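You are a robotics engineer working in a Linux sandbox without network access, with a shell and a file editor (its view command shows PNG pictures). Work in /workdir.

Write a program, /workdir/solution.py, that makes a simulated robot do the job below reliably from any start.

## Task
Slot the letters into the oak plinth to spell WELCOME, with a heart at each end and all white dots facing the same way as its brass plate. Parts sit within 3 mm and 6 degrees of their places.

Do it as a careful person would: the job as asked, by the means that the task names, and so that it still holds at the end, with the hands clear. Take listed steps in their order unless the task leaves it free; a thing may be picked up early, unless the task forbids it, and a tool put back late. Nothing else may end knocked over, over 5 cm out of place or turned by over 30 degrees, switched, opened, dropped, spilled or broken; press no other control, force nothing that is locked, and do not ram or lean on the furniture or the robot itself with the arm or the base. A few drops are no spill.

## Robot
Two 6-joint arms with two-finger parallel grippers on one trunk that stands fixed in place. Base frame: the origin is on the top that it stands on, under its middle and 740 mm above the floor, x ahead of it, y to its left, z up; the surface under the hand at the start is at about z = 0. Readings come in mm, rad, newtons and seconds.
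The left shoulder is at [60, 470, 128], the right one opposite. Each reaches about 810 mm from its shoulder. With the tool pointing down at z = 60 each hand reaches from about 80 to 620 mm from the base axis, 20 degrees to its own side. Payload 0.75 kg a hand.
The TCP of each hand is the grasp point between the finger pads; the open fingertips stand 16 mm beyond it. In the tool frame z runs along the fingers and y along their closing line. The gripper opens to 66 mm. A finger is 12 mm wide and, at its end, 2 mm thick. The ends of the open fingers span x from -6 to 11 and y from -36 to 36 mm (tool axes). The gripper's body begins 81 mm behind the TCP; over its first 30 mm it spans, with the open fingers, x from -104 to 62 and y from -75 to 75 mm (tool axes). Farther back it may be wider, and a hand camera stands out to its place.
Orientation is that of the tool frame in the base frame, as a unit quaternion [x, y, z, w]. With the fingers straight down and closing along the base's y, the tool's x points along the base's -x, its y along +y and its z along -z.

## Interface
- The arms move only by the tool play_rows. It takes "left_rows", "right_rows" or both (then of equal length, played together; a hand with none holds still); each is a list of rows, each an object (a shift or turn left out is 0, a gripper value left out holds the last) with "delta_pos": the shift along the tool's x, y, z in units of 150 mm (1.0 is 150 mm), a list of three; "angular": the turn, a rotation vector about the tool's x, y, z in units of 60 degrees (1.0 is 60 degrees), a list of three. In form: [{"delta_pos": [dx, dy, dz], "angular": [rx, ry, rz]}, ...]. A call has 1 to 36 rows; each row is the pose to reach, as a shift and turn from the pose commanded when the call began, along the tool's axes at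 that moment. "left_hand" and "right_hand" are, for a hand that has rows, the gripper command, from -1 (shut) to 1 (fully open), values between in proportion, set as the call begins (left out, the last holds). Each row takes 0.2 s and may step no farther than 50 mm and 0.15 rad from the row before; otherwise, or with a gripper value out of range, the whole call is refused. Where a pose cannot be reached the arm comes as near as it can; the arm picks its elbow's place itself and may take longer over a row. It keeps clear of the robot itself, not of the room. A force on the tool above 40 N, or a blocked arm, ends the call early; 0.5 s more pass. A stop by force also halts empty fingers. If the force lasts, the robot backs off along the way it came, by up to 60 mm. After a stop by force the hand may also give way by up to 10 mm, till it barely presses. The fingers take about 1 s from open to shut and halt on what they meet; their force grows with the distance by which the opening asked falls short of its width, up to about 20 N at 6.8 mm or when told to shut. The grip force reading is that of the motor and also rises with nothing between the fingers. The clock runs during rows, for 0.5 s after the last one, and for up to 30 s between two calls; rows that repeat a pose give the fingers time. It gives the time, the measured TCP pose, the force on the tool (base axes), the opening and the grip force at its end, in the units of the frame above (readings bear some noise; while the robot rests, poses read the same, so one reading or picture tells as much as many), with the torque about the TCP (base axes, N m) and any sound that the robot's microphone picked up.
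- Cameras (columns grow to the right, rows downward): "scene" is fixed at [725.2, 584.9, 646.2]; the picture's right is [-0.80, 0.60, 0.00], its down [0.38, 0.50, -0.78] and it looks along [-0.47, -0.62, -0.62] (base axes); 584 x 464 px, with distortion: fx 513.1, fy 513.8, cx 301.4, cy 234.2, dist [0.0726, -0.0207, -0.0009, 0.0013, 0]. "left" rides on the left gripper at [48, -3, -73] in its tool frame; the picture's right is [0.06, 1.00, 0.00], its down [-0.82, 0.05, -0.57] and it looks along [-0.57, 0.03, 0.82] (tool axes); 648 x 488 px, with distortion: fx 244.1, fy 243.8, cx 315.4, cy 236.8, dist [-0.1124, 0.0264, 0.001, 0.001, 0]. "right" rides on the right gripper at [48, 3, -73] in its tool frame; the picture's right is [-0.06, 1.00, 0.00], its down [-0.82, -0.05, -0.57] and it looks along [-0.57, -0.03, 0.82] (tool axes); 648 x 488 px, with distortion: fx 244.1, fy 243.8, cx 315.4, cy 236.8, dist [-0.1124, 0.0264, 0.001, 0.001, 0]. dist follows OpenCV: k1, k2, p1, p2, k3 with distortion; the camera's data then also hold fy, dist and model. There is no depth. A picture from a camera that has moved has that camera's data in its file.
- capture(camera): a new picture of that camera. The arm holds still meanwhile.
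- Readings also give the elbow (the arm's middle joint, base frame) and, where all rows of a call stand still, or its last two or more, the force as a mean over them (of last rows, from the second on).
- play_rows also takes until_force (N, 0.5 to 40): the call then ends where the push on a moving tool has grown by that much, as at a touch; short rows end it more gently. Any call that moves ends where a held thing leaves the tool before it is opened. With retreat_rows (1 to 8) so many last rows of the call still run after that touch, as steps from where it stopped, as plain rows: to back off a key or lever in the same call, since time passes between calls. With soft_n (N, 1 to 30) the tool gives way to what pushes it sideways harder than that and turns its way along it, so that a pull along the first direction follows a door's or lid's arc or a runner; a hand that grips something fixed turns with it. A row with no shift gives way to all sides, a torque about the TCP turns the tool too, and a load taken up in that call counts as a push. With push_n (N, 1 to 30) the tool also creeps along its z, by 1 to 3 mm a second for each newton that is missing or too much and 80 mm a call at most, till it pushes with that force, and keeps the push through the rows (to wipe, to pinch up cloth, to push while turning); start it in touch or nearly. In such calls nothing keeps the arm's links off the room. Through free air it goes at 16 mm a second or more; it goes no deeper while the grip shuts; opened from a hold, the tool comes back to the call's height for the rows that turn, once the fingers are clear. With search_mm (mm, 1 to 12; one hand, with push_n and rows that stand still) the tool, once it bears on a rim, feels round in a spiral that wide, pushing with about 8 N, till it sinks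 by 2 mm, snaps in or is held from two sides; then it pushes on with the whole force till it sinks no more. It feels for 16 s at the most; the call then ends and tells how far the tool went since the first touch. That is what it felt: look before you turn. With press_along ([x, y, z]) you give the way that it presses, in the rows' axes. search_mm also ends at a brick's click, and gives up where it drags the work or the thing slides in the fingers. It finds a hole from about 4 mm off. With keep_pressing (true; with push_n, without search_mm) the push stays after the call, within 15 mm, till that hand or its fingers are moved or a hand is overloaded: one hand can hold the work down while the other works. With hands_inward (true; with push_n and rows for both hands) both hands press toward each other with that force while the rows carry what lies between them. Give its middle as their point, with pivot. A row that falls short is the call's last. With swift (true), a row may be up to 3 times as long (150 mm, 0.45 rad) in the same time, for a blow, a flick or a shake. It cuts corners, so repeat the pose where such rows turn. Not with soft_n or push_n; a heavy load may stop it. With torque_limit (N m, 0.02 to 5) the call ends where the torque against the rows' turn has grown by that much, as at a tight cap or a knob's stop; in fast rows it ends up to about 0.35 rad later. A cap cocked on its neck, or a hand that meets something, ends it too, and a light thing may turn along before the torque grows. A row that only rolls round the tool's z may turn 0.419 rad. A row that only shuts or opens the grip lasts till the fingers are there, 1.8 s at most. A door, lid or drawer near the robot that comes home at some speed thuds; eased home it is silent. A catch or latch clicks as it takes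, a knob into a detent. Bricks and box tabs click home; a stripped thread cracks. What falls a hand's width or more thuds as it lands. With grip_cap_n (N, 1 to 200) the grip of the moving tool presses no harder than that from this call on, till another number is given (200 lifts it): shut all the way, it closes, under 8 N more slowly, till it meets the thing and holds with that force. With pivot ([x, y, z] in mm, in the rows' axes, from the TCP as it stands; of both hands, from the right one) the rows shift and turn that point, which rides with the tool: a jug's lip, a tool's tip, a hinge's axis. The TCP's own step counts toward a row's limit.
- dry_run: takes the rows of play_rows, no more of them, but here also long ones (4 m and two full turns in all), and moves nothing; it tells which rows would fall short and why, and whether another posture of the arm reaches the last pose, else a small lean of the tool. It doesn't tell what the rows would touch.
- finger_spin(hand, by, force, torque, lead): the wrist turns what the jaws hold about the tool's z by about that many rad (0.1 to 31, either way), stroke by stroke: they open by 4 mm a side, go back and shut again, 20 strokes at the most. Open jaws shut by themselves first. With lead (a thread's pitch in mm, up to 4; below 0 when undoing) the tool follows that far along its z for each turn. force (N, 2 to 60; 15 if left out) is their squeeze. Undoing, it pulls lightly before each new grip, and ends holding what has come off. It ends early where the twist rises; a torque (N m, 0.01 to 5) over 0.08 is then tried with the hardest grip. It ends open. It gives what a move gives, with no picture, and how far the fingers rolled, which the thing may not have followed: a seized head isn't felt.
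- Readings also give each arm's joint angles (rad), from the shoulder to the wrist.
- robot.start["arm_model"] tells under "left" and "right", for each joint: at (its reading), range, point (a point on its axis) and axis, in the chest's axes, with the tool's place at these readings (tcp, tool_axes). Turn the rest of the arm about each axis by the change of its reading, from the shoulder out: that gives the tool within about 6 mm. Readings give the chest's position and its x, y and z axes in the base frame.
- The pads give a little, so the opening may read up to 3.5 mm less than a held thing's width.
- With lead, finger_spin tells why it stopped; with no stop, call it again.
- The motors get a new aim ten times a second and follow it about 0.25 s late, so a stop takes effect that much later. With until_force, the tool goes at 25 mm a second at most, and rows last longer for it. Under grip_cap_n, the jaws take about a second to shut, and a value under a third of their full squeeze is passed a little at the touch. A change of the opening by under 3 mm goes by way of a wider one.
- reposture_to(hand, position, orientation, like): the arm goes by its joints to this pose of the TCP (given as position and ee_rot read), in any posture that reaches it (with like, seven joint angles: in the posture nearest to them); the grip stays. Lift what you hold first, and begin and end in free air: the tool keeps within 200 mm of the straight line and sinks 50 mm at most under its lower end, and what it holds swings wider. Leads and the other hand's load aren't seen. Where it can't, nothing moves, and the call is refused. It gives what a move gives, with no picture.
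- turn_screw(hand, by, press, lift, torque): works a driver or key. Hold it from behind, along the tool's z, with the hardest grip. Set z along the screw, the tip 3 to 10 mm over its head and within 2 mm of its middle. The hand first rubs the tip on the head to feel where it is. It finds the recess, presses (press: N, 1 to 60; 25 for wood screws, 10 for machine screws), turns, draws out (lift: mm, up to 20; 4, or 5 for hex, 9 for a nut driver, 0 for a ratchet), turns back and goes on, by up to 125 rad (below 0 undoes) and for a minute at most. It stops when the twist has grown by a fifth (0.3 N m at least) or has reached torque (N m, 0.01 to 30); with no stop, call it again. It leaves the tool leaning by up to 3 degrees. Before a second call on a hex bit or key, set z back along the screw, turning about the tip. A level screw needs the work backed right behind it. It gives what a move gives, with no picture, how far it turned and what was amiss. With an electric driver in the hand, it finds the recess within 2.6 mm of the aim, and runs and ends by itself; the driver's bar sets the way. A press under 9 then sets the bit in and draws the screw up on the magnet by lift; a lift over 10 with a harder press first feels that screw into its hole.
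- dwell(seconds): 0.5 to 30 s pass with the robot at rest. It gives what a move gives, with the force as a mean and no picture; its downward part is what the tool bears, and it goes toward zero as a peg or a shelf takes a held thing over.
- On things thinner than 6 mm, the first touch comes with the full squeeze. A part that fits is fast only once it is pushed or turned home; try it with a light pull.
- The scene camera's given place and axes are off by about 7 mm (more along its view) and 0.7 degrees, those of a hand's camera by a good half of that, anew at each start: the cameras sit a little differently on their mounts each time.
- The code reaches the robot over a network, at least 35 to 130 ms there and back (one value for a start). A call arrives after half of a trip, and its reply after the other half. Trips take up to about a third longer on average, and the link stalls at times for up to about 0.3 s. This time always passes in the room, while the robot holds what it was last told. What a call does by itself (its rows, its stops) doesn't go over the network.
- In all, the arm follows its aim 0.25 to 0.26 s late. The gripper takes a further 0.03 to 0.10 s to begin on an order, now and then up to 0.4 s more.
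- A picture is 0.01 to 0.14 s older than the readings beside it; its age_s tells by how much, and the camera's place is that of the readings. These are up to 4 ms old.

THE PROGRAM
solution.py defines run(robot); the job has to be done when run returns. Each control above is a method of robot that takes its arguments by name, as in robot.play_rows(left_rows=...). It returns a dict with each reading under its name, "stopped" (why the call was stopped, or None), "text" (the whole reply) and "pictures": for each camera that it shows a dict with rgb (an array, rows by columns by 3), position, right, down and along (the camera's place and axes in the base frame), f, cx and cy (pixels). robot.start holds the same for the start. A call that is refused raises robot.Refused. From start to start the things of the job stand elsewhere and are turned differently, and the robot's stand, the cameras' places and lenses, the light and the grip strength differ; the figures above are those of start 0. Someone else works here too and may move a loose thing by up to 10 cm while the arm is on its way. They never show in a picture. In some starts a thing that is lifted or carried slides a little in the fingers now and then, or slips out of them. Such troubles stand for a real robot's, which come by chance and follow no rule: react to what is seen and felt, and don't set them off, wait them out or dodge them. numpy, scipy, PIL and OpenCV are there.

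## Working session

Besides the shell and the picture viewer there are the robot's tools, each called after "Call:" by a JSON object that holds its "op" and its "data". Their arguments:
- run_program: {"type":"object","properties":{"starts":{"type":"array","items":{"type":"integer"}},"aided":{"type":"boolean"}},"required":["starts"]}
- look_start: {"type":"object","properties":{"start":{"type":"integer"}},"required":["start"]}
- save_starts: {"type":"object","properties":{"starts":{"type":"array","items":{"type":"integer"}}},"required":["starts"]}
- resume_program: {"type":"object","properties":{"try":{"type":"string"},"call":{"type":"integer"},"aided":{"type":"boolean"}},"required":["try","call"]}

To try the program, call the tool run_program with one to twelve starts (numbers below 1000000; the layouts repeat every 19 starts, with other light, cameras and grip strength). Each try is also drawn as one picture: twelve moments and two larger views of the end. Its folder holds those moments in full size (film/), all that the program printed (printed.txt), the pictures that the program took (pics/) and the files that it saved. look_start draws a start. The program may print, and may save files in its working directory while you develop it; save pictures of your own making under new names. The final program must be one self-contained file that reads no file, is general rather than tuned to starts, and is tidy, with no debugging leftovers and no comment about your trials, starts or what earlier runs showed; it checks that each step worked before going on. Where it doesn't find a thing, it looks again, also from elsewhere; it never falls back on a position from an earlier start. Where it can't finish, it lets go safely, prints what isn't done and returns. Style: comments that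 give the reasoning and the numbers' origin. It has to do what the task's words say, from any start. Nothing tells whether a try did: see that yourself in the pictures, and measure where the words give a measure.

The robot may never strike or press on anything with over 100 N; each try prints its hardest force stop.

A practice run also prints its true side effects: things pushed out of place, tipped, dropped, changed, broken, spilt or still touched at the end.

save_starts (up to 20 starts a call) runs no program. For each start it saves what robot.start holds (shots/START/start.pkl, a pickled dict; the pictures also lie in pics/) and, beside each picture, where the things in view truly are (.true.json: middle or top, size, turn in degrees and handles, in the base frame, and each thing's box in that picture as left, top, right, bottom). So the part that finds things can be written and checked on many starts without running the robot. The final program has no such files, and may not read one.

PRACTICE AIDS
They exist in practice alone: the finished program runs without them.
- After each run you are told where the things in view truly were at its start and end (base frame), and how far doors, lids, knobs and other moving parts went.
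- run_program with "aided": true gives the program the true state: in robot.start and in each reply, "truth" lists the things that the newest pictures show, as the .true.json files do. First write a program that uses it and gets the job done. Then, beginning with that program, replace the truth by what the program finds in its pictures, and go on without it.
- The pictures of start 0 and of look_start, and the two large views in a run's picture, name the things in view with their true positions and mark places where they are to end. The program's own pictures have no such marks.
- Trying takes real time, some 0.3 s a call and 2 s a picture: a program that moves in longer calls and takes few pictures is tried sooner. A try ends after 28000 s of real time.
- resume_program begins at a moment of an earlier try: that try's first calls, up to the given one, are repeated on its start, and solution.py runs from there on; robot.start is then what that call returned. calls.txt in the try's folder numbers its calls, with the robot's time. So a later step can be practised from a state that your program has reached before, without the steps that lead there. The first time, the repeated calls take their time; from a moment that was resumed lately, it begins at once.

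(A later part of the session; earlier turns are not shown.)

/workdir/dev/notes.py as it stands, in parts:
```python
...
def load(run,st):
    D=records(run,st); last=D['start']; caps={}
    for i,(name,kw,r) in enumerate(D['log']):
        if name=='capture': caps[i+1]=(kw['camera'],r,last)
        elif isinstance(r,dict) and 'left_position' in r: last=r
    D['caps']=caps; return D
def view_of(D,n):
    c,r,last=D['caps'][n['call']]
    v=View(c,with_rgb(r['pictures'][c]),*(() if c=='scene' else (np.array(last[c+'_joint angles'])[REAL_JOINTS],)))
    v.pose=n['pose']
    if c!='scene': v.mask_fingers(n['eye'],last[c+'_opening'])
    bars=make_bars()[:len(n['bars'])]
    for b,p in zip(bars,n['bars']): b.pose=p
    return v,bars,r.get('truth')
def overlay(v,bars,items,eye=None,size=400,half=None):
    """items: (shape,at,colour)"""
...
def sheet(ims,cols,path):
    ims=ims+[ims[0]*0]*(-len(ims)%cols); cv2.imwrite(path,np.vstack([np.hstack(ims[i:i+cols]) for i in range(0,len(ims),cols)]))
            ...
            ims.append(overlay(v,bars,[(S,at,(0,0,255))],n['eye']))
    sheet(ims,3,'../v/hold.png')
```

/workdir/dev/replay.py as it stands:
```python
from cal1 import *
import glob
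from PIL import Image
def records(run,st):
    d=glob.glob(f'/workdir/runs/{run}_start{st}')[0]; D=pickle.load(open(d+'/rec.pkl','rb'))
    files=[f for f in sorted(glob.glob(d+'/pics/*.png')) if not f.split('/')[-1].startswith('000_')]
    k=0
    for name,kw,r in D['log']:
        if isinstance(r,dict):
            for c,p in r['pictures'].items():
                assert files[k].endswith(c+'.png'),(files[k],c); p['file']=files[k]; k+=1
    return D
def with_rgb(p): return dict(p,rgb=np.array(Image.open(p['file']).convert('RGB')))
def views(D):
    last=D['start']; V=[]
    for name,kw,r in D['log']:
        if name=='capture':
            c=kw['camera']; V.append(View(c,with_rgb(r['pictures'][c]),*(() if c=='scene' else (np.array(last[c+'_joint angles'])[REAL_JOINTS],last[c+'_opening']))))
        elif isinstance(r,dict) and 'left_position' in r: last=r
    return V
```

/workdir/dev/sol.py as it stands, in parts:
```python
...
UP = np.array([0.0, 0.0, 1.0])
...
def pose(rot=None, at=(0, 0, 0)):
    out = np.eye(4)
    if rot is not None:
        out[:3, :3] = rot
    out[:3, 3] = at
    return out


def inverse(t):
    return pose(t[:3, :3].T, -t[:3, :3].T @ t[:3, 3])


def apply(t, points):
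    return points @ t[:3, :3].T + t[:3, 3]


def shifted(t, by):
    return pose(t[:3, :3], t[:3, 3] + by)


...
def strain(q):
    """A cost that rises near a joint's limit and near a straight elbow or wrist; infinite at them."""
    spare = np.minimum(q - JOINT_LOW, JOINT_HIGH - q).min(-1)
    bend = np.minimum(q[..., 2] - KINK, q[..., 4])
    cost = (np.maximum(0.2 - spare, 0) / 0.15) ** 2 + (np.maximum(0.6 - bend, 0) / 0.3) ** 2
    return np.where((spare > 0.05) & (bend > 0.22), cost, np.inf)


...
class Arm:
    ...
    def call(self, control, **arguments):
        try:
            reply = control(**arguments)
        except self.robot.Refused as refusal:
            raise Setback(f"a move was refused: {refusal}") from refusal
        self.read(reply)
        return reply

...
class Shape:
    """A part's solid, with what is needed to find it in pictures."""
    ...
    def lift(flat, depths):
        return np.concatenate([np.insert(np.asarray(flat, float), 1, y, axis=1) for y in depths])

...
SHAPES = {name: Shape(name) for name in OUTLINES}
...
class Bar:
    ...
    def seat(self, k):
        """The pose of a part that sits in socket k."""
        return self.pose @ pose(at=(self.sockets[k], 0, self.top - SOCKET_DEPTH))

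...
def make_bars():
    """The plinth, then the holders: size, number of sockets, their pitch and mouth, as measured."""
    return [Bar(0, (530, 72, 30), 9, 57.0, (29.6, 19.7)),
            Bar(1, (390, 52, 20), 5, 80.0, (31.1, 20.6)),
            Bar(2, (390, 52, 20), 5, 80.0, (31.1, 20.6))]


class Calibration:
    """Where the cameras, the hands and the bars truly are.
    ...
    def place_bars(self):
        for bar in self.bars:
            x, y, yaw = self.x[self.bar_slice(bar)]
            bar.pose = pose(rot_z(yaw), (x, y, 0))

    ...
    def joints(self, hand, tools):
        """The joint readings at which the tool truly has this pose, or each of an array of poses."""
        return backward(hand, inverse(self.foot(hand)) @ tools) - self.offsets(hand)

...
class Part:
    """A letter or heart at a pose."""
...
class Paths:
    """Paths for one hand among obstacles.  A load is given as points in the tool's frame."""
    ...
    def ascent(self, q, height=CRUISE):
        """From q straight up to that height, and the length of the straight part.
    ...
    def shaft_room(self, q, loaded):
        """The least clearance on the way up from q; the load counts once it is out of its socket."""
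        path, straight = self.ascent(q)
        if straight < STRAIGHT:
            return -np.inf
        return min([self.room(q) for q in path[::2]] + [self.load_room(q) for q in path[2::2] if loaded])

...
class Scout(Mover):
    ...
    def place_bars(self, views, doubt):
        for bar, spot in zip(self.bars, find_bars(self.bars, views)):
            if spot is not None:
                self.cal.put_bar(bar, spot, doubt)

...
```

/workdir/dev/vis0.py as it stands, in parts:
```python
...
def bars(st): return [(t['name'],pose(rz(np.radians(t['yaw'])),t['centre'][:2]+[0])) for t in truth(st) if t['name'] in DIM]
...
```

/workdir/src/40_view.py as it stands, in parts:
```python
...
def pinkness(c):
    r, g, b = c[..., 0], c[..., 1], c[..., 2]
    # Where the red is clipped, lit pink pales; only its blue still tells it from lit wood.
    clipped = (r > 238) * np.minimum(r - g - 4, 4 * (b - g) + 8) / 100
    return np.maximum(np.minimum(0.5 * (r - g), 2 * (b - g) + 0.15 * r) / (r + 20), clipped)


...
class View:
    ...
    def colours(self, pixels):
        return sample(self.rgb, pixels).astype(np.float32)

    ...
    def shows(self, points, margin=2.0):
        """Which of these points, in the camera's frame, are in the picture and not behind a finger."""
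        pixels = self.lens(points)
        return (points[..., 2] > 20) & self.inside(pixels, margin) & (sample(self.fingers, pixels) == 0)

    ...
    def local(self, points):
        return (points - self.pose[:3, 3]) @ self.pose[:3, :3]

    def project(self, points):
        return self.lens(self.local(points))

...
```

```bash
cd /workdir && grep -v "glide miss\|  look" runs/013_start13/log.txt | cut -c1-170 | sed -n 12,125p
```

```text
[53] DOTS O 0.41 1.29
[53] PICK O->5 right A pad [-15.   0.  37.] x [1.  0.  0.3] lean 15>15 cost 1.4 SEAT
[56]   locate O [ 0.3  0.   0.1  0.  -0.2  0.1] share 0.98 TRUTH d [ 0.4  1.5 -0.5] dyaw 0.0 tilt 0 (est 0.2)
[59]   note [ 1.7  0.3  0.8  0.3 -1.8 -0.4] share 0.83 TRUTH d [ 0.6  1.6 -0.4] dyaw 0.2 tilt 0 (est 0.4)
[60]   held 17.1 33.1 off plan [ 0.4  0.  -0.1  0.   0.3  0. ]
[63]   check [ 0.3 -0.  -1.3  0.1  0.8  0.7] share 0.86 open 17.1 TRUTH d [-0.1  0.8  1.5] dyaw 0.4 tilt 3 (est 1.0)
[63] SETBACK forced
[69]   note [-0.6  0.5  0.5  0.3  0.3 -0.3] share 0.75 TRUTH d [ 1.2  1.9 -0.4] dyaw -0.5 tilt 21 (est 21.3)
[69]   MEASURED [-3.6  0.4 -2.2  0.5  5.8  0.4] pad [-14.9   0.   38.1]
[69] PUT again SEAT cost 0.9
[71]   check [-0.4 -0.  -1.   0.   1.2  0.3] share 0.78 open 17.1 TRUTH d [-0.4  1.5  1.7] dyaw 0.2 tilt 3 (est 0.4)
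[73]   check [-0.3  0.  -1.1  0.1  1.1  0.3] share 0.81 open 17.1 TRUTH d [0.3 1.1 1. ] dyaw -0.1 tilt 3 (est 0.2)
[79]   check [-0.3  0.1 -1.1  0.1  1.1  0.3] share 0.78 open 17.1 TRUTH d [-0.6  1.2  1.4] dyaw 0.3 tilt 3 (est 0.5)
[82]   locate O [ 0.6 -0.1  0.3  0.   0.  -0. ] share 0.93 TRUTH d [-0.3  1.  -0.2] dyaw 0.1 tilt 0 (est 0.0)
[82] PICK M->6 right A pad [-13.   0.  57.] x [-0.9  0.  -0.5] lean 30>30 cost 3.1 SEAT
[84]   locate M [-0.3  0.   0.2  0.1  0.1 -0.2] share 1.00 TRUTH d [-0.5  0.5  0.2] dyaw -0.6 tilt 0 (est 0.0)
[88]   note [-0.3 -0.3 -0.  -0.5 -0.1 -0.1] share 0.80 TRUTH d [-0.6  1.3  0.2] dyaw -0.4 tilt 0 (est 0.2)
[89]   held 17.1 33.3 off plan [ 0.4  0.   0.7  0.  -0.2  0. ]
[92] SETBACK the M has slid in the fingers
[92]   check [-4.2  0.1 -2.   0.1  4.5 -0. ] share 0.74 open 17.1 TRUTH d [0.6 1.  3.3] dyaw 0.3 tilt 4 (est 3.6)
[98]   note [-0.6 -0.   0.3  0.  -0.  -0.2] share 0.78 TRUTH d [0.6 1.9 0.4] dyaw 0.1 tilt 35 (est 34.8)
[98]   MEASURED [-4.1 -0.2 -2.6 -0.4  4.6 -0.1] pad [-13.6  -0.2  57.9]
[98] PUT again SEAT cost 1.6
[100] SETBACK the M has slid in the fingers
[100]   check [ 0.  -0.   1.  -0.1  1.4  0.2] share 0.40 open 17.1 TRUTH d [-0.2 -0.4  3.8] dyaw 0.1 tilt 2 (est 1.3)
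[106]   note [-0.8 -0.1  0.4  0.   0.1 -0.2] share 0.84 TRUTH d [-0.2  2.4  0.4] dyaw -0.2 tilt 38 (est 37.4)
[106]   MEASURED [-1.1  0.  -4.  -0.   2.5  0. ] pad [-15.2  -0.3  61.3]
[106] PUT again SEAT cost 1.7
[108]   check [-0.1 -0.  -0.1 -0.   0.1 -0.1] share 0.72 open 17.1 TRUTH d [-0.4  0.8  0.1] dyaw 0.1 tilt 1 (est 0.2)
[110] SETBACK the M has slid in the fingers
[110]   check [ 1.  -0.1 -0.2 -0.1 -0.  -0. ] share 0.48 open 17.1 TRUTH d [-0.8  0.8  0.4] dyaw -0.1 tilt 1 (est 0.4)
[117]   note [-0.9 -0.   0.4  0.   0.2 -0.1] share 0.82 TRUTH d [1.1 2.1 0.3] dyaw -0.1 tilt 38 (est 37.5)
[117]   MEASURED [-0.2 -0.1 -0.1 -0.1  0.2  0. ] pad [-15.2  -0.3  61.4]
[117] PUT again [170. -60.   0.] yaw 30 up [  0   0 100] cost 7.8
[119]   check [-0.1 -0.   0.   0.  -0.   0. ] share 0.80 open 17.1 TRUTH d [-0.4  1.2 -0.2] dyaw -0.2 tilt 0 (est 0.2)
[121]   check [ 0.1 -0.1 -0.  -0.  -0.1 -0.1] share 0.80 open 17.1 TRUTH d [ 0.4  1.7 -0. ] dyaw -0.2 tilt 0 (est 0.3)
[123]   check [ 0.   0.2 -0.   0.2 -0.   0.2] share 0.84 open 17.1 TRUTH d [ 0.6  2.3 -0.3] dyaw 0.2 tilt 0 (est 0.4)
[126]   locate M [ 0.4 -1.6  0.5 -0.1  0.1  0.2] share 1.00 TRUTH d [-0.8  1.9  0. ] dyaw 0.2 tilt 0 (est 0.2)
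[126] PICK M->6 left A pad [ 1.  0. 45.] x [-1.   0.   0.3] lean 15>15 cost 2.1 SEAT
[130]   locate M [ 0.  -0.5  0.3 -0.   0.1 -0.1] share 1.00 TRUTH d [-0.5  1.5  0.3] dyaw 0.1 tilt 0 (est 0.3)
[133]   note [ 1.6  0.2  0.5  0.2 -0.7  0.1] share 0.58 TRUTH d [0.3 1.  1.3] dyaw -0.1 tilt 0 (est 0.3)
[134]   held 17.1 33.0 off plan [-0.3  0.   0.9  0.   0.2  0. ]
[137]   check [-0.2 -0.1 -0.1 -0.1  0.2  0.1] share 0.58 open 17.1 TRUTH d [0.3 0.7 0.3] dyaw 0.3 tilt 4 (est 3.7)
[137] SETBACK forced
[144]   note [ 1.1  0.3  0.2  0.2 -0.8  0.1] share 0.58 TRUTH d [ 1.4  1.2 -0.3] dyaw -0.0 tilt 15 (est 15.2)
[144]   MEASURED [ 1.3 -0.5  0.2 -0.5 -0.4  0.1] pad [-0.1  0.2 43.9]
[144] PUT again SEAT cost 0.8
[146]   check [-0.6 -0.2  0.1 -0.1  0.5 -0.1] share 0.56 open 17.1 TRUTH d [-0.   2.   1.1] dyaw -0.0 tilt 3 (est 3.5)
[148] SETBACK the M has slid in the fingers
[148]   check [-0.9 -0.2 -2.7 -0.1  0.9 -0.2] share 0.56 open 17.1 TRUTH d [1.1 1.2 4.3] dyaw -0.2 tilt 1 (est 0.1)
[155]   note [ 2.   0.2  0.2  0.2 -1.5 -0.2] share 0.56 TRUTH d [-0.1  0.4 -0.2] dyaw 0.2 tilt 15 (est 15.0)
[155]   MEASURED [-0.5  0.  -3.2  0.   0.6  0.2] pad [-0.1  0.2 47.1]
[155] PUT again SEAT cost 0.8
[157]   check [-0.7 -0.2  0.2 -0.1  0.6 -0. ] share 0.56 open 17.1 TRUTH d [0.3 0.6 1. ] dyaw -0.2 tilt 4 (est 5.0)
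[159]   check [-0.6 -0.2  0.1 -0.1  0.5 -0. ] share 0.56 open 17.1 TRUTH d [0.4 2.  0.2] dyaw -0.0 tilt 1 (est 0.4)
[164] STOPPED stopped in row 1 (left hand): it sank and bears again, or is held from two sides; the commanded pose is now the measured one
[165]   FEEL  the first touch: [-1.6, 1.4, -12.2] chest position: [-0.2, 0.0, 128.0] chest axes: [[1.0, 0.0, 0.0], [0.0, 1.0, 0.0], [0.0, 0.0, 1.0]] stopped in row 1 (lef
[167]   check [-0.3 -0.1  0.4  0.   0.2  0.1] share 0.56 open 17.1 TRUTH d [ 0.   0.9 -0.1] dyaw 0.2 tilt 0 (est 0.9)
[170]   locate M [ 0.9  0.4  0.4 -0.1 -0.2 -0.1] share 1.00 TRUTH d [-0.1  1.2 -0.1] dyaw 0.0 tilt 0 (est 0.2)
[170] PICK C->4 right A pad [-17.   0.  43.] x [1. 0. 0.] lean 0>0 cost 1.0 SEAT
[174]   locate C [ 0.4 -0.4  0.2  0.  -0.  -0.7] share 0.93 TRUTH d [ 0.5  1.7 -0.7] dyaw -0.4 tilt 0 (est 0.3)
[177]   note [ 1.6 -0.4  0.4 -0.4 -2.  -0.6] share 0.80 TRUTH d [ 0.1  2.  -0.7] dyaw -0.5 tilt 0 (est 0.4)
[178]   held 17.1 32.7 off plan [0.7 0.  1.9 0.  0.5 0. ]
[181]   check [-0.2  0.   0.   0.1  0.2  0.4] share 0.80 open 17.1 TRUTH d [-0.8  1.8 -0.1] dyaw 0.3 tilt 1 (est 0.9)
[181] SETBACK forced
[189]   note [ 1.3  0.1  0.1  0.1 -1.4 -0.1] share 0.86 TRUTH d [ 0.1  1.6 -1.1] dyaw -0.6 tilt 0 (est 0.3)
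[189]   MEASURED [ 0.3 -0.3  0.  -0.4 -0.8 -0.5] pad [-16.   -0.1  41.3]
[189] PUT again SEAT cost 0.6
[191]   check [-0.4 -0.1  0.3  0.1  0.5  0.4] share 0.77 open 17.1 TRUTH d [0.8 1.4 0.9] dyaw -0.7 tilt 2 (est 2.3)
[193]   check [-0.2 -0.   0.2  0.1  0.3  0.3] share 0.80 open 17.1 TRUTH d [-0.6  1.7  0.5] dyaw -0.1 tilt 1 (est 0.2)
[198]   check [-0.1  0.1  0.4  0.2  0.1  0.1] share 0.83 open 17.1 TRUTH d [ 0.1  1.3 -0.5] dyaw -0.7 tilt 0 (est 0.1)
[201]   locate C [ 0.4  0.7  0.3 -0.   0.1  0.5] share 1.00 TRUTH d [ 0.1  1.  -0.3] dyaw -0.3 tilt 0 (est 0.1)
[201] PICK E->7 left A pad [-11.   0.  43.] x [ 1.   0.  -0.3] lean 15>15 cost 1.2 SEAT
[205]   locate E [ 0.6 -0.3  0.1  0.1 -0.1 -0.1] share 0.89 TRUTH d [ 0.6  1.7 -0.3] dyaw -0.3 tilt 0 (est 0.0)
[208]   note [ 0.5  0.1  0.2 -0.1 -0.1 -0. ] share 0.75 TRUTH d [1.  2.1 0.7] dyaw -0.4 tilt 0 (est 0.0)
[209]   held 17.1 33.2 off plan [ 0.2  0.   0.9  0.  -0.   0. ]
[212]   check [-1.3  0.  -1.4  0.1  1.6  0.1] share 0.81 open 17.1 TRUTH d [0.8 2.2 2.1] dyaw -0.0 tilt 2 (est 0.0)
[212] SETBACK forced
[219]   note [ 0.5  0.   0.8 -0.1 -0.6 -0.3] share 0.76 TRUTH d [-0.3  0.5 -0.3] dyaw -0.1 tilt 11 (est 10.9)
[219]   MEASURED [-3.4  0.1 -4.   0.   4.2 -0.2] pad [-11.   -0.2  45.3]
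[219] PUT again SEAT cost 0.6
[221]   check [-0.2 -0.1 -0.2  0.1  0.3  0.4] share 0.84 open 17.1 TRUTH d [0.1 1.8 0.2] dyaw 0.3 tilt 0 (est 0.2)
[223]   check [-0.2 -0.  -0.5  0.1  0.3  0.5] share 0.74 open 17.1 TRUTH d [-0.   2.   1.2] dyaw -0.1 tilt 0 (est 0.2)
[226] STOPPED stopped in row 1 (left hand): it sank and bears again, or is held from two sides; the commanded pose is now the measured one
[227]   FEEL rst touch: [-0.4, 0.7, -11.7] chest position: [-0.2, 0.0, 128.0] chest axes: [[1.0, 0.0, 0.0001], [0.0, 1.0, 0.0], [-0.0001, 0.0, 1.0]] stopped in row 1 (lef
[228]   check [ 1.3  0.4  0.   0.7 -1.6  0.3] share 0.75 open 17.1 TRUTH d [-0.1  1.8  0.4] dyaw 0.4 tilt 1 (est 1.0)
[231]   locate E [ 0.  -0.3  0.1 -0.1 -0.1  0.1] share 0.87 TRUTH d [ 0.7  1.4 -0.4] dyaw 0.2 tilt 0 (est 0.1)
[231] PICK L->3 right A pad [-13.   0.  41.] x [1. 0. 0.] lean 0>0 cost 0.8 SEAT
[236]   locate L [ 0.1 -0.1  0.2 -0.  -0.1  0.3] share 0.98 TRUTH d [ 0.   1.1 -0.3] dyaw -0.0 tilt 0 (est 0.1)
[241]   note [ 0.9 -0.   0.7 -0.  -1.   0.4] share 0.71 TRUTH d [ 0.8  0.7 -0.3] dyaw -0.0 tilt 0 (est 0.1)
[242]   held 16.8 32.9 off plan [-0.3  0.   2.3  0.  -0.1  0. ]
[247] SETBACK the L has slid in the fingers
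[247]   check [-4.7 -0.  -4.4  0.   7.1 -0.6] share 0.73 open 16.8 TRUTH d [-0.5  0.8  4.9] dyaw 0.3 tilt 6 (est 0.9)
[254]   note [ 0.1  0.  -0.   0.  -0.1 -0. ] share 0.69 TRUTH d [ 2.1  1.2 -0.1] dyaw -0.2 tilt 6 (est 5.2)
[254]   MEASURED [-3.6  0.  -4.5 -0.   5.3 -0.2] pad [-13.6  -0.1  42.2]
[254] PUT again SEAT cost 0.5
[256]   check [-0.3 -0.1  0.5 -0.   0.7  0. ] share 0.71 open 16.8 TRUTH d [0.  0.7 0.4] dyaw 0.2 tilt 1 (est 0.1)
[258]   check [-0.2 -0.1  0.5 -0.1  0.6  0. ] share 0.71 open 16.8 TRUTH d [0.5 0.9 0.8] dyaw 0.2 tilt 1 (est 0.2)
[262]   check [-0.3 -0.1  0.6 -0.1  0.8  0. ] share 0.69 open 16.8 TRUTH d [0.2 0.6 0.3] dyaw -0.1 tilt 1 (est 0.1)
[265]   locate L [ 0.2 -0.3  0.2 -0.1 -0.2 -0.3] share 1.00 TRUTH d [ 0.1  0.6 -0.3] dyaw -0.2 tilt 0 (est 0.2)
[268] DOTS heart 0.51 1.5
[268] PICK heart->8 left A pad [-1.  0. 41.] x [1. 0. 0.] lean 1>0 cost 0.6 SEAT
[271]   locate heart [ 0.1 -0.1  0.2  0.   0.1 -0.1] share 1.00 TRUTH d [0.3 1.4 0.5] dyaw -0.2 tilt 0 (est 0.6)
[274]   note [ 0.8 -0.2  0.5 -0.6 -0.7 -0.3] share 0.66 TRUTH d [1.1 1.5 0.5] dyaw -0.3 tilt 1 (est 0.6)
[275]   held 16.8 33.0 off plan [ 0.7  0.   0.1  0.  -0.2  0. ]
[278]   check [ 0.1  0.1 -0.1  0.2 -0.3  0.1] share 0.68 open 16.8 TRUTH d [0.1 1.4 1.3] dyaw -0.0 tilt 1 (est 0.1)
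[278] SETBACK forced
[285]   note [-1.3 -0.1  0.9 -0.2  1.5 -0.1] share 0.71 TRUTH d [ 0.4  1.6 -1.1] dyaw -0.5 tilt 1 (est 1.4)
[285]   MEASURED [ 0.8  0.2 -0.9 -0.1 -1.  -0.4] pad [-0.4 -0.3 41.9]
[285] PUT again SEAT cost 0.3
[287] SETBACK the heart has slid in the fingers
[287]   check [ 2.4  0.1 -4.2  0.3 -1.6  0.5] share 0.61 open 16.8 TRUTH d [-0.6  0.9  5.4] dyaw 0.0 tilt 1 (est 0.2)
[293]   note [-0.6  0.   0.9 -0.   0.8 -0.1] share 0.74 TRUTH d [ 0.   0.9 -0.3] dyaw -0.5 tilt 0 (est 1.1)
[293]   MEASURED [ 0.8  0.3 -4.8  0.4  0.1  0.3] pad [-1.3 -0.2 46.7]
```

```bash
cd /workdir/dev && cat > t7.py <<'E'
from notes import *
def state(D,call):
    n=[n for n in D['notes'] if n['call']<=call and n['kind']=='look'][-1]
    cal=Calibration(D['start']); cal.x=n['x'].copy(); cal.bars=make_bars(); cal.place_bars()
    parts=[Part(SHAPES[a],b) for a,b in n['parts']]
    return n,cal,parts
if __name__=='__main__':
    D=load('013',0); n,cal,parts=state(D,69)
    M=[p for p in parts if p.shape.name=='M'][0]; g=n['hold'][1]
    load_=apply(inverse(g),M.shape.edge_at[::3])
    P=Paths(cal,'right',cal.bars+[p for p in parts if p is not M],17,load_)
    for h in (0,14,22,30):
        q=cal.joints('right',shifted(cal.bars[0].seat(6),UP*h)@g); path,st=P.ascent(q)
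        print(h,q.round(2),strain(q),st,P.shaft_room(q,True),len(path))
E
python3 t7.py; cd ..; grep -v "glide miss" runs/013_start13/log.txt | cut -c1-170 | grep -n -m1 -B8 -A16 "L doesn't look"; grep -v "glide miss\|  look" runs/013_start0/log.txt | cut -c1-170 | tail -32 | grep -v "check\|note"
```

```text
0 [0.72 0.96 0.62 0.31 1.15 2.35] 0.3609441592218167 40.0 8.500000000000249 10
14 [0.72 0.96 0.57 0.31 1.2  2.37] 0.5924765111603678 20.0 -inf 9
22 [0.72 0.97 0.53 0.3  1.22 2.38] 0.7851708996671306 10.0 -inf 8
30 [0.72 0.97 0.49 0.3  1.26 2.39] 1.0462084956089788 10.0 -inf 7
307-[429]   check [ 0.8  0.1  0.2  0.1 -1.3 -0.2] share 0.45 open 16.8 TRUTH d [-0.4  1.4  0.5] dyaw -0.1 tilt 1 (est 0.3)
308-[432]   look right [(38, 38), (67, 67), (0, 0)] slack [-0.2  0.   0.  -0.   0.   0. ]
309-[432]   locate heart [-0.5  1.   0.2 -0.   0.3 -0.3] share 0.92 TRUTH d [-0.8  0.3  0.5] dyaw -0.2 tilt 0 (est 0.3)
310-[435]   look right [(43, 43), (120, 120), (12, 12)] slack [ 0.2  0.1 -0.2 -0.   0.   0. ]
311-[435]   locate heart [ 0.1  0.   0.1 -0.1 -0.  -0.1] share 1.00 TRUTH d [-0.9  0.4  0.6] dyaw -0.3 tilt 0 (est 0.3)
312-[435]   locate W [-0.2  0.5  0.1  0.1  0.2  0.2] share 0.91 TRUTH d [-0.8  1.2 -0.3] dyaw 0.2 tilt 0 (est 0.1)
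313-[435]   locate E [ 0.4  0.4  0.2 -0.   0.1 -0.1] share 0.81 TRUTH d [-0.4  1.2  0. ] dyaw -0.7 tilt 0 (est 0.4)
314-[437]   look right [(76, 76), (0, 0), (147, 147)] slack [ 0.   0.1 -0.2 -0.  -0.  -0. ]
315:[437] SETBACK the L doesn't look as expected
316-[437]   locate L [0. 0. 0. 0. 0. 0.] share 0.00 TRUTH d [ 0.1  0.6 -0.3] dyaw -0.2 tilt 0 (est 0.2)
317-[438] SEARCH [ 480.1 -139.4   55.7]
318-[441]   look right [(35, 48), (63, 63), (46, 46)] slack [ 0.1  0.1  0.1 -0.   0.  -0.1]
319-[445]   look left [(136, 143), (86, 86), (56, 56)] slack [ 0.2  0.1 -0.3 -0.  -0.  -0. ]
320-[448]   look right [(80, 92), (137, 137), (104, 104)] slack [-0.  -0.   0.1 -0.  -0.  -0. ]
321-[450]   look right [(102, 107), (53, 53), (41, 41)] slack [ 0.   0.1 -0.2 -0.   0.  -0.1]
322-[450]    found [('L', '[ 479.9 -139.    16.7] yaw 91 up [  1   0 100]', np.float64(inf))] total 10
323-[452]   look right [(43, 43), (120, 120), (12, 12)] slack [ 0.4  0.1 -0.3 -0.   0.  -0. ]
324-[452]   locate heart [ 0.3 -0.   0.1 -0.1 -0.1  0. ] share 1.00 TRUTH d [-0.9  0.6  0.8] dyaw -0.3 tilt 0 (est 0.2)
325-[452]   locate W [ 0.2  0.   0.1  0.1 -0.1 -0.4] share 0.92 TRUTH d [-0.8  1.3 -0.2] dyaw -0.1 tilt 0 (est 0.2)
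326-[452]   locate E [-0.  -0.   0.2  0.1  0.1 -0. ] share 0.81 TRUTH d [-0.3  1.2  0.2] dyaw -0.7 tilt 0 (est 0.3)
327-[454]   look right [(76, 76), (0, 0), (149, 149)] slack [-0.1 -0.   0.  -0.  -0.   0. ]
328-[454] SETBACK the L doesn't look as expected
329-[454]   locate L [0. 0. 0. 0. 0. 0.] share 0.00 TRUTH d [0.  0.8 0.2] dyaw -0.5 tilt 0 (est 0.4)
330-[455] SEARCH [ 480.  -139.2   56.2]
331-[458]   look right [(35, 48), (61, 61), (46, 46)] slack [-0.1 -0.   0.   0.  -0.  -0. ]
[814] SETBACK forced
[820]   MEASURED [ 0.4  0.1 -0.8  0.1 -0.8  0.1] pad [-9.4  0.  24.4]
[820] PUT again [298.  -40.2  25.7] yaw 165 up [100   0  -9] cost 11.1
[829]   locate E [ 0.1 -1.4 -0.1 -0.4  0.1  0.1] share 0.99 TRUTH d [-0.2 -0.1  0.3] dyaw -1.4 tilt 95 (est 95.1)
[829] PICK E->7 left A pad [-11.   0.  27.] x [-0.7  0.   0.7] lean 50>45 cost 7.4 SEAT
[833]   locate E [ 0.1  0.2 -0.4  0.1 -0.1  0. ] share 1.00 TRUTH d [ 0.1 -0.1  0.4] dyaw -1.5 tilt 95 (est 95.1)
[837]   held 17.4 20.0 off plan [0.3 0.  0.4 0.  0.1 0. ]
[841] SETBACK forced
[848]   MEASURED [-1.1 -0.2  0.7 -0.4  1.1  0.1] pad [-10.9   0.   26. ]
[848] PUT again SEAT cost 3.5
[852] SETBACK the E has slid in the fingers
[859]   MEASURED [ 0.1 -0.1 -0.1 -0.1 -0.9 -0. ] pad [-10.6   0.   26.3]
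[859] PUT again SEAT cost 3.4
[870]   locate E [ 0.2 -0.1  0.1 -0.   0.2  0.6] share 0.85 TRUTH d [-1.   1.3 -0.4] dyaw 0.5 tilt 0 (est 0.2)
[870] PICK heart->8 left A pad [13.  0. 37.] x [-1.   0.   0.3] lean 15>15 cost 1.4 SEAT
[875] SETBACK the heart doesn't look as expected
[875]   locate heart [0. 0. 0. 0. 0. 0.] share 0.50 TRUTH d [-1.1  0.5  0.1] dyaw -0.4 tilt 0 (est 0.1)
[876] SEARCH [262.9  91.5  31.1]
[885]    found [('heart', '[263.4  91.2   0.1] yaw -152 up [  0   0 100]', np.float64(0.6))] total 10
```

```bash
cd /workdir/dev && cat > vw.py <<'E'
# vw.py run:start:call[:name] ... -> v/hold.png   (held part, or the named part nearest to the camera axis)
from notes import *
ims=[]; cache={}
for a in sys.argv[1:]:
    run,st,call,*name=a.split(':'); D=cache.setdefault((run,st),None) or load(run,int(st)); cache[(run,st)]=D
    n=[n for n in D['notes'] if n['kind']=='look' and n['call']<=int(call)][-1]; v,bars,_=view_of(D,n)
    if name and name[0]=='all': im=cv2.resize(v.rgb[...,::-1],(400,400),interpolation=cv2.INTER_AREA)
    else:
        c=[(SHAPES[p],at) for p,at in n['parts'] if p==(name[0] if name else n['hold'][0])]
        S,at=min(c,key=lambda c:np.linalg.norm(c[1][:3,3]-v.pose[:3,3]))
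        im=overlay(v,bars,[(S,at,(0,0,255))])
    cv2.putText(im,a,(5,20),0,.6,(0,255,255),2); ims.append(im)
sheet(ims,min(4,len(ims)),'../v/hold.png')
E
python3 vw.py 013:0:875:heart 013:0:852 013:13:100 013:13:110 013:13:437:all 013:13:98 013:13:97 013:13:429
```

```text
(no output)
```

View /workdir/v/hold.png

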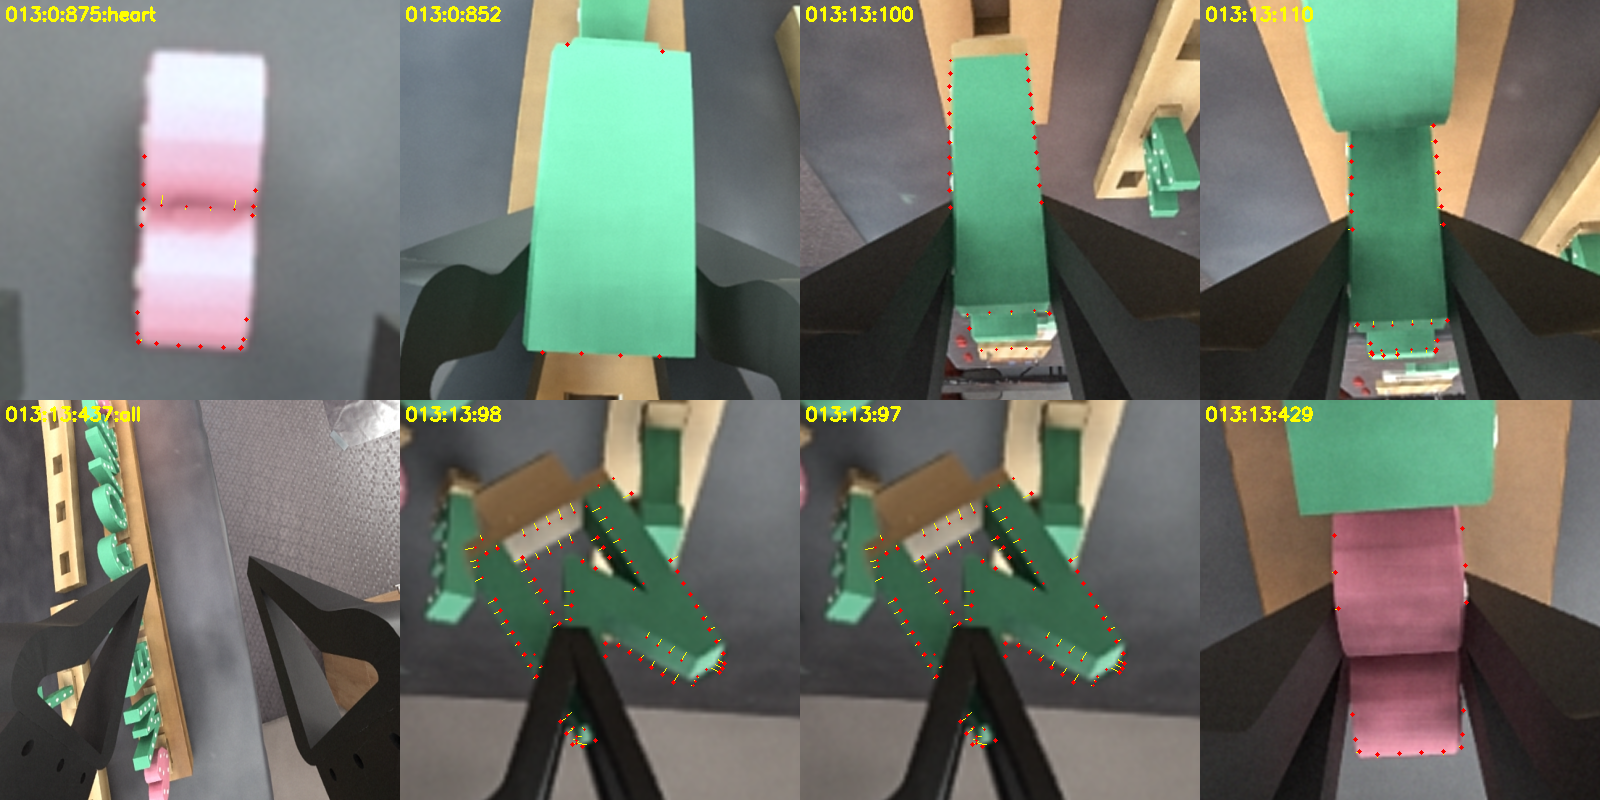

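```bash
cd /workdir/dev && python3 - <<'E'
from notes import *
D=load('013',0); n=[n for n in D['notes'] if n['kind']=='look' and n['call']<=875][-1]; v,bars,_=view_of(D,n)
at=min([at for p,at in n['parts'] if p=='heart'],key=lambda a:np.linalg.norm(a[:3,3]-v.pose[:3,3]))
pts=apply(at,Shape.lift([(x,z) for x,z in SHAPES['heart'].outlines[0] if z>50],[0]))
c=v.colours(v.project(pts)); print(np.c_[c,pinkness(c)*100].astype(int).tolist())
# brightest holder/plinth colours over the run
import itertools
for run,st in (('013',0),('013',13)):
  D=load(run,st); C=[]
  for n in D['notes'][::6]:
    v,bars,_=view_of(D,n)
    for b in bars:
        p=apply(b.pose,np.array([(x,s*20,b.top) for x in range(-180,180,10) for s in (-1,1)])); p=p[v.shows(v.local(p))]
        C+=list(v.colours(v.project(p)))
  C=np.array(C); C=C[C.min(1).argsort()[::-1]]; print(C[:200:25].astype(int).tolist())
E
cd ..; grep "852\]" runs/013_start0/log.txt; grep -B7 "FEEL" runs/013_start13/log.txt | grep "glide" | cut -c1-120
```

```text
[[194, 147, 162, 10], [241, 182, 205, 55], [241, 201, 227, 36], [241, 233, 253, 4], [243, 224, 246, 15], [224, 151, 170, 14], [199, 125, 143, 16], [201, 126, 146, 16], [239, 181, 205, 54], [240, 210, 235, 26], [239, 237, 254, 0], [241, 250, 255, -1], [242, 244, 254, 0]]
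[[254, 255, 253], [255, 254, 245], [255, 255, 242], [253, 253, 240], [255, 255, 238], [246, 254, 236], [252, 255, 234], [251, 254, 231]]
[[251, 255, 253], [255, 255, 218], [255, 255, 214], [249, 242, 211], [255, 253, 209], [255, 251, 206], [255, 244, 204], [255, 250, 203]]
[852]   look left [(46, 46), (0, 0), (36, 76)] slack [ 0.6  0.1  0.1 -0.   0.  -0. ]
[852] SETBACK the E has slid in the fingers
[852]   check [ 2.8  0.1 -0.2  0.  -2.  -0.1] share 0.73 open 17.4 TRUTH d [-0.6  0.6  0.7] dyaw 0.6 tilt 1 (est 0.2)
[160]     glide miss [-0.6  1.4 -1.8] ang 0.6 z 86.3 F [-8.2  8.6 -0.4]
[161]     glide miss [-1.5 -0.1 -1.2] ang 0.5 z 86.9 F [-0.4  0.8 -2.2]
[162]     glide miss [ 1.8 -0.6  0.7] ang 0.5 z 88.8 F [10.8 -9.9  0.8]
[163]     glide miss [ 1.2 -0.7  8.2] ang 1.0 z 84.4 F [-5.2  6.1  8.3]
[224]     glide miss [-0.2  0.1  1. ] ang 0.3 z 88.6 F [ 0.9 -1.1  1.6]
[225]     glide miss [ 1.4 -0.6  7.7] ang 0.6 z 83.4 F [ 4.2 -2.1 15.6]
[334]     glide miss [-0.2 -0.8 -0.5] ang 0.2 z 79.5 F [0.9 1.1 2.1]
[335]     glide miss [1.5 0.5 8.1] ang 0.6 z 76.2 F [-4.2  4.   9.8]
```

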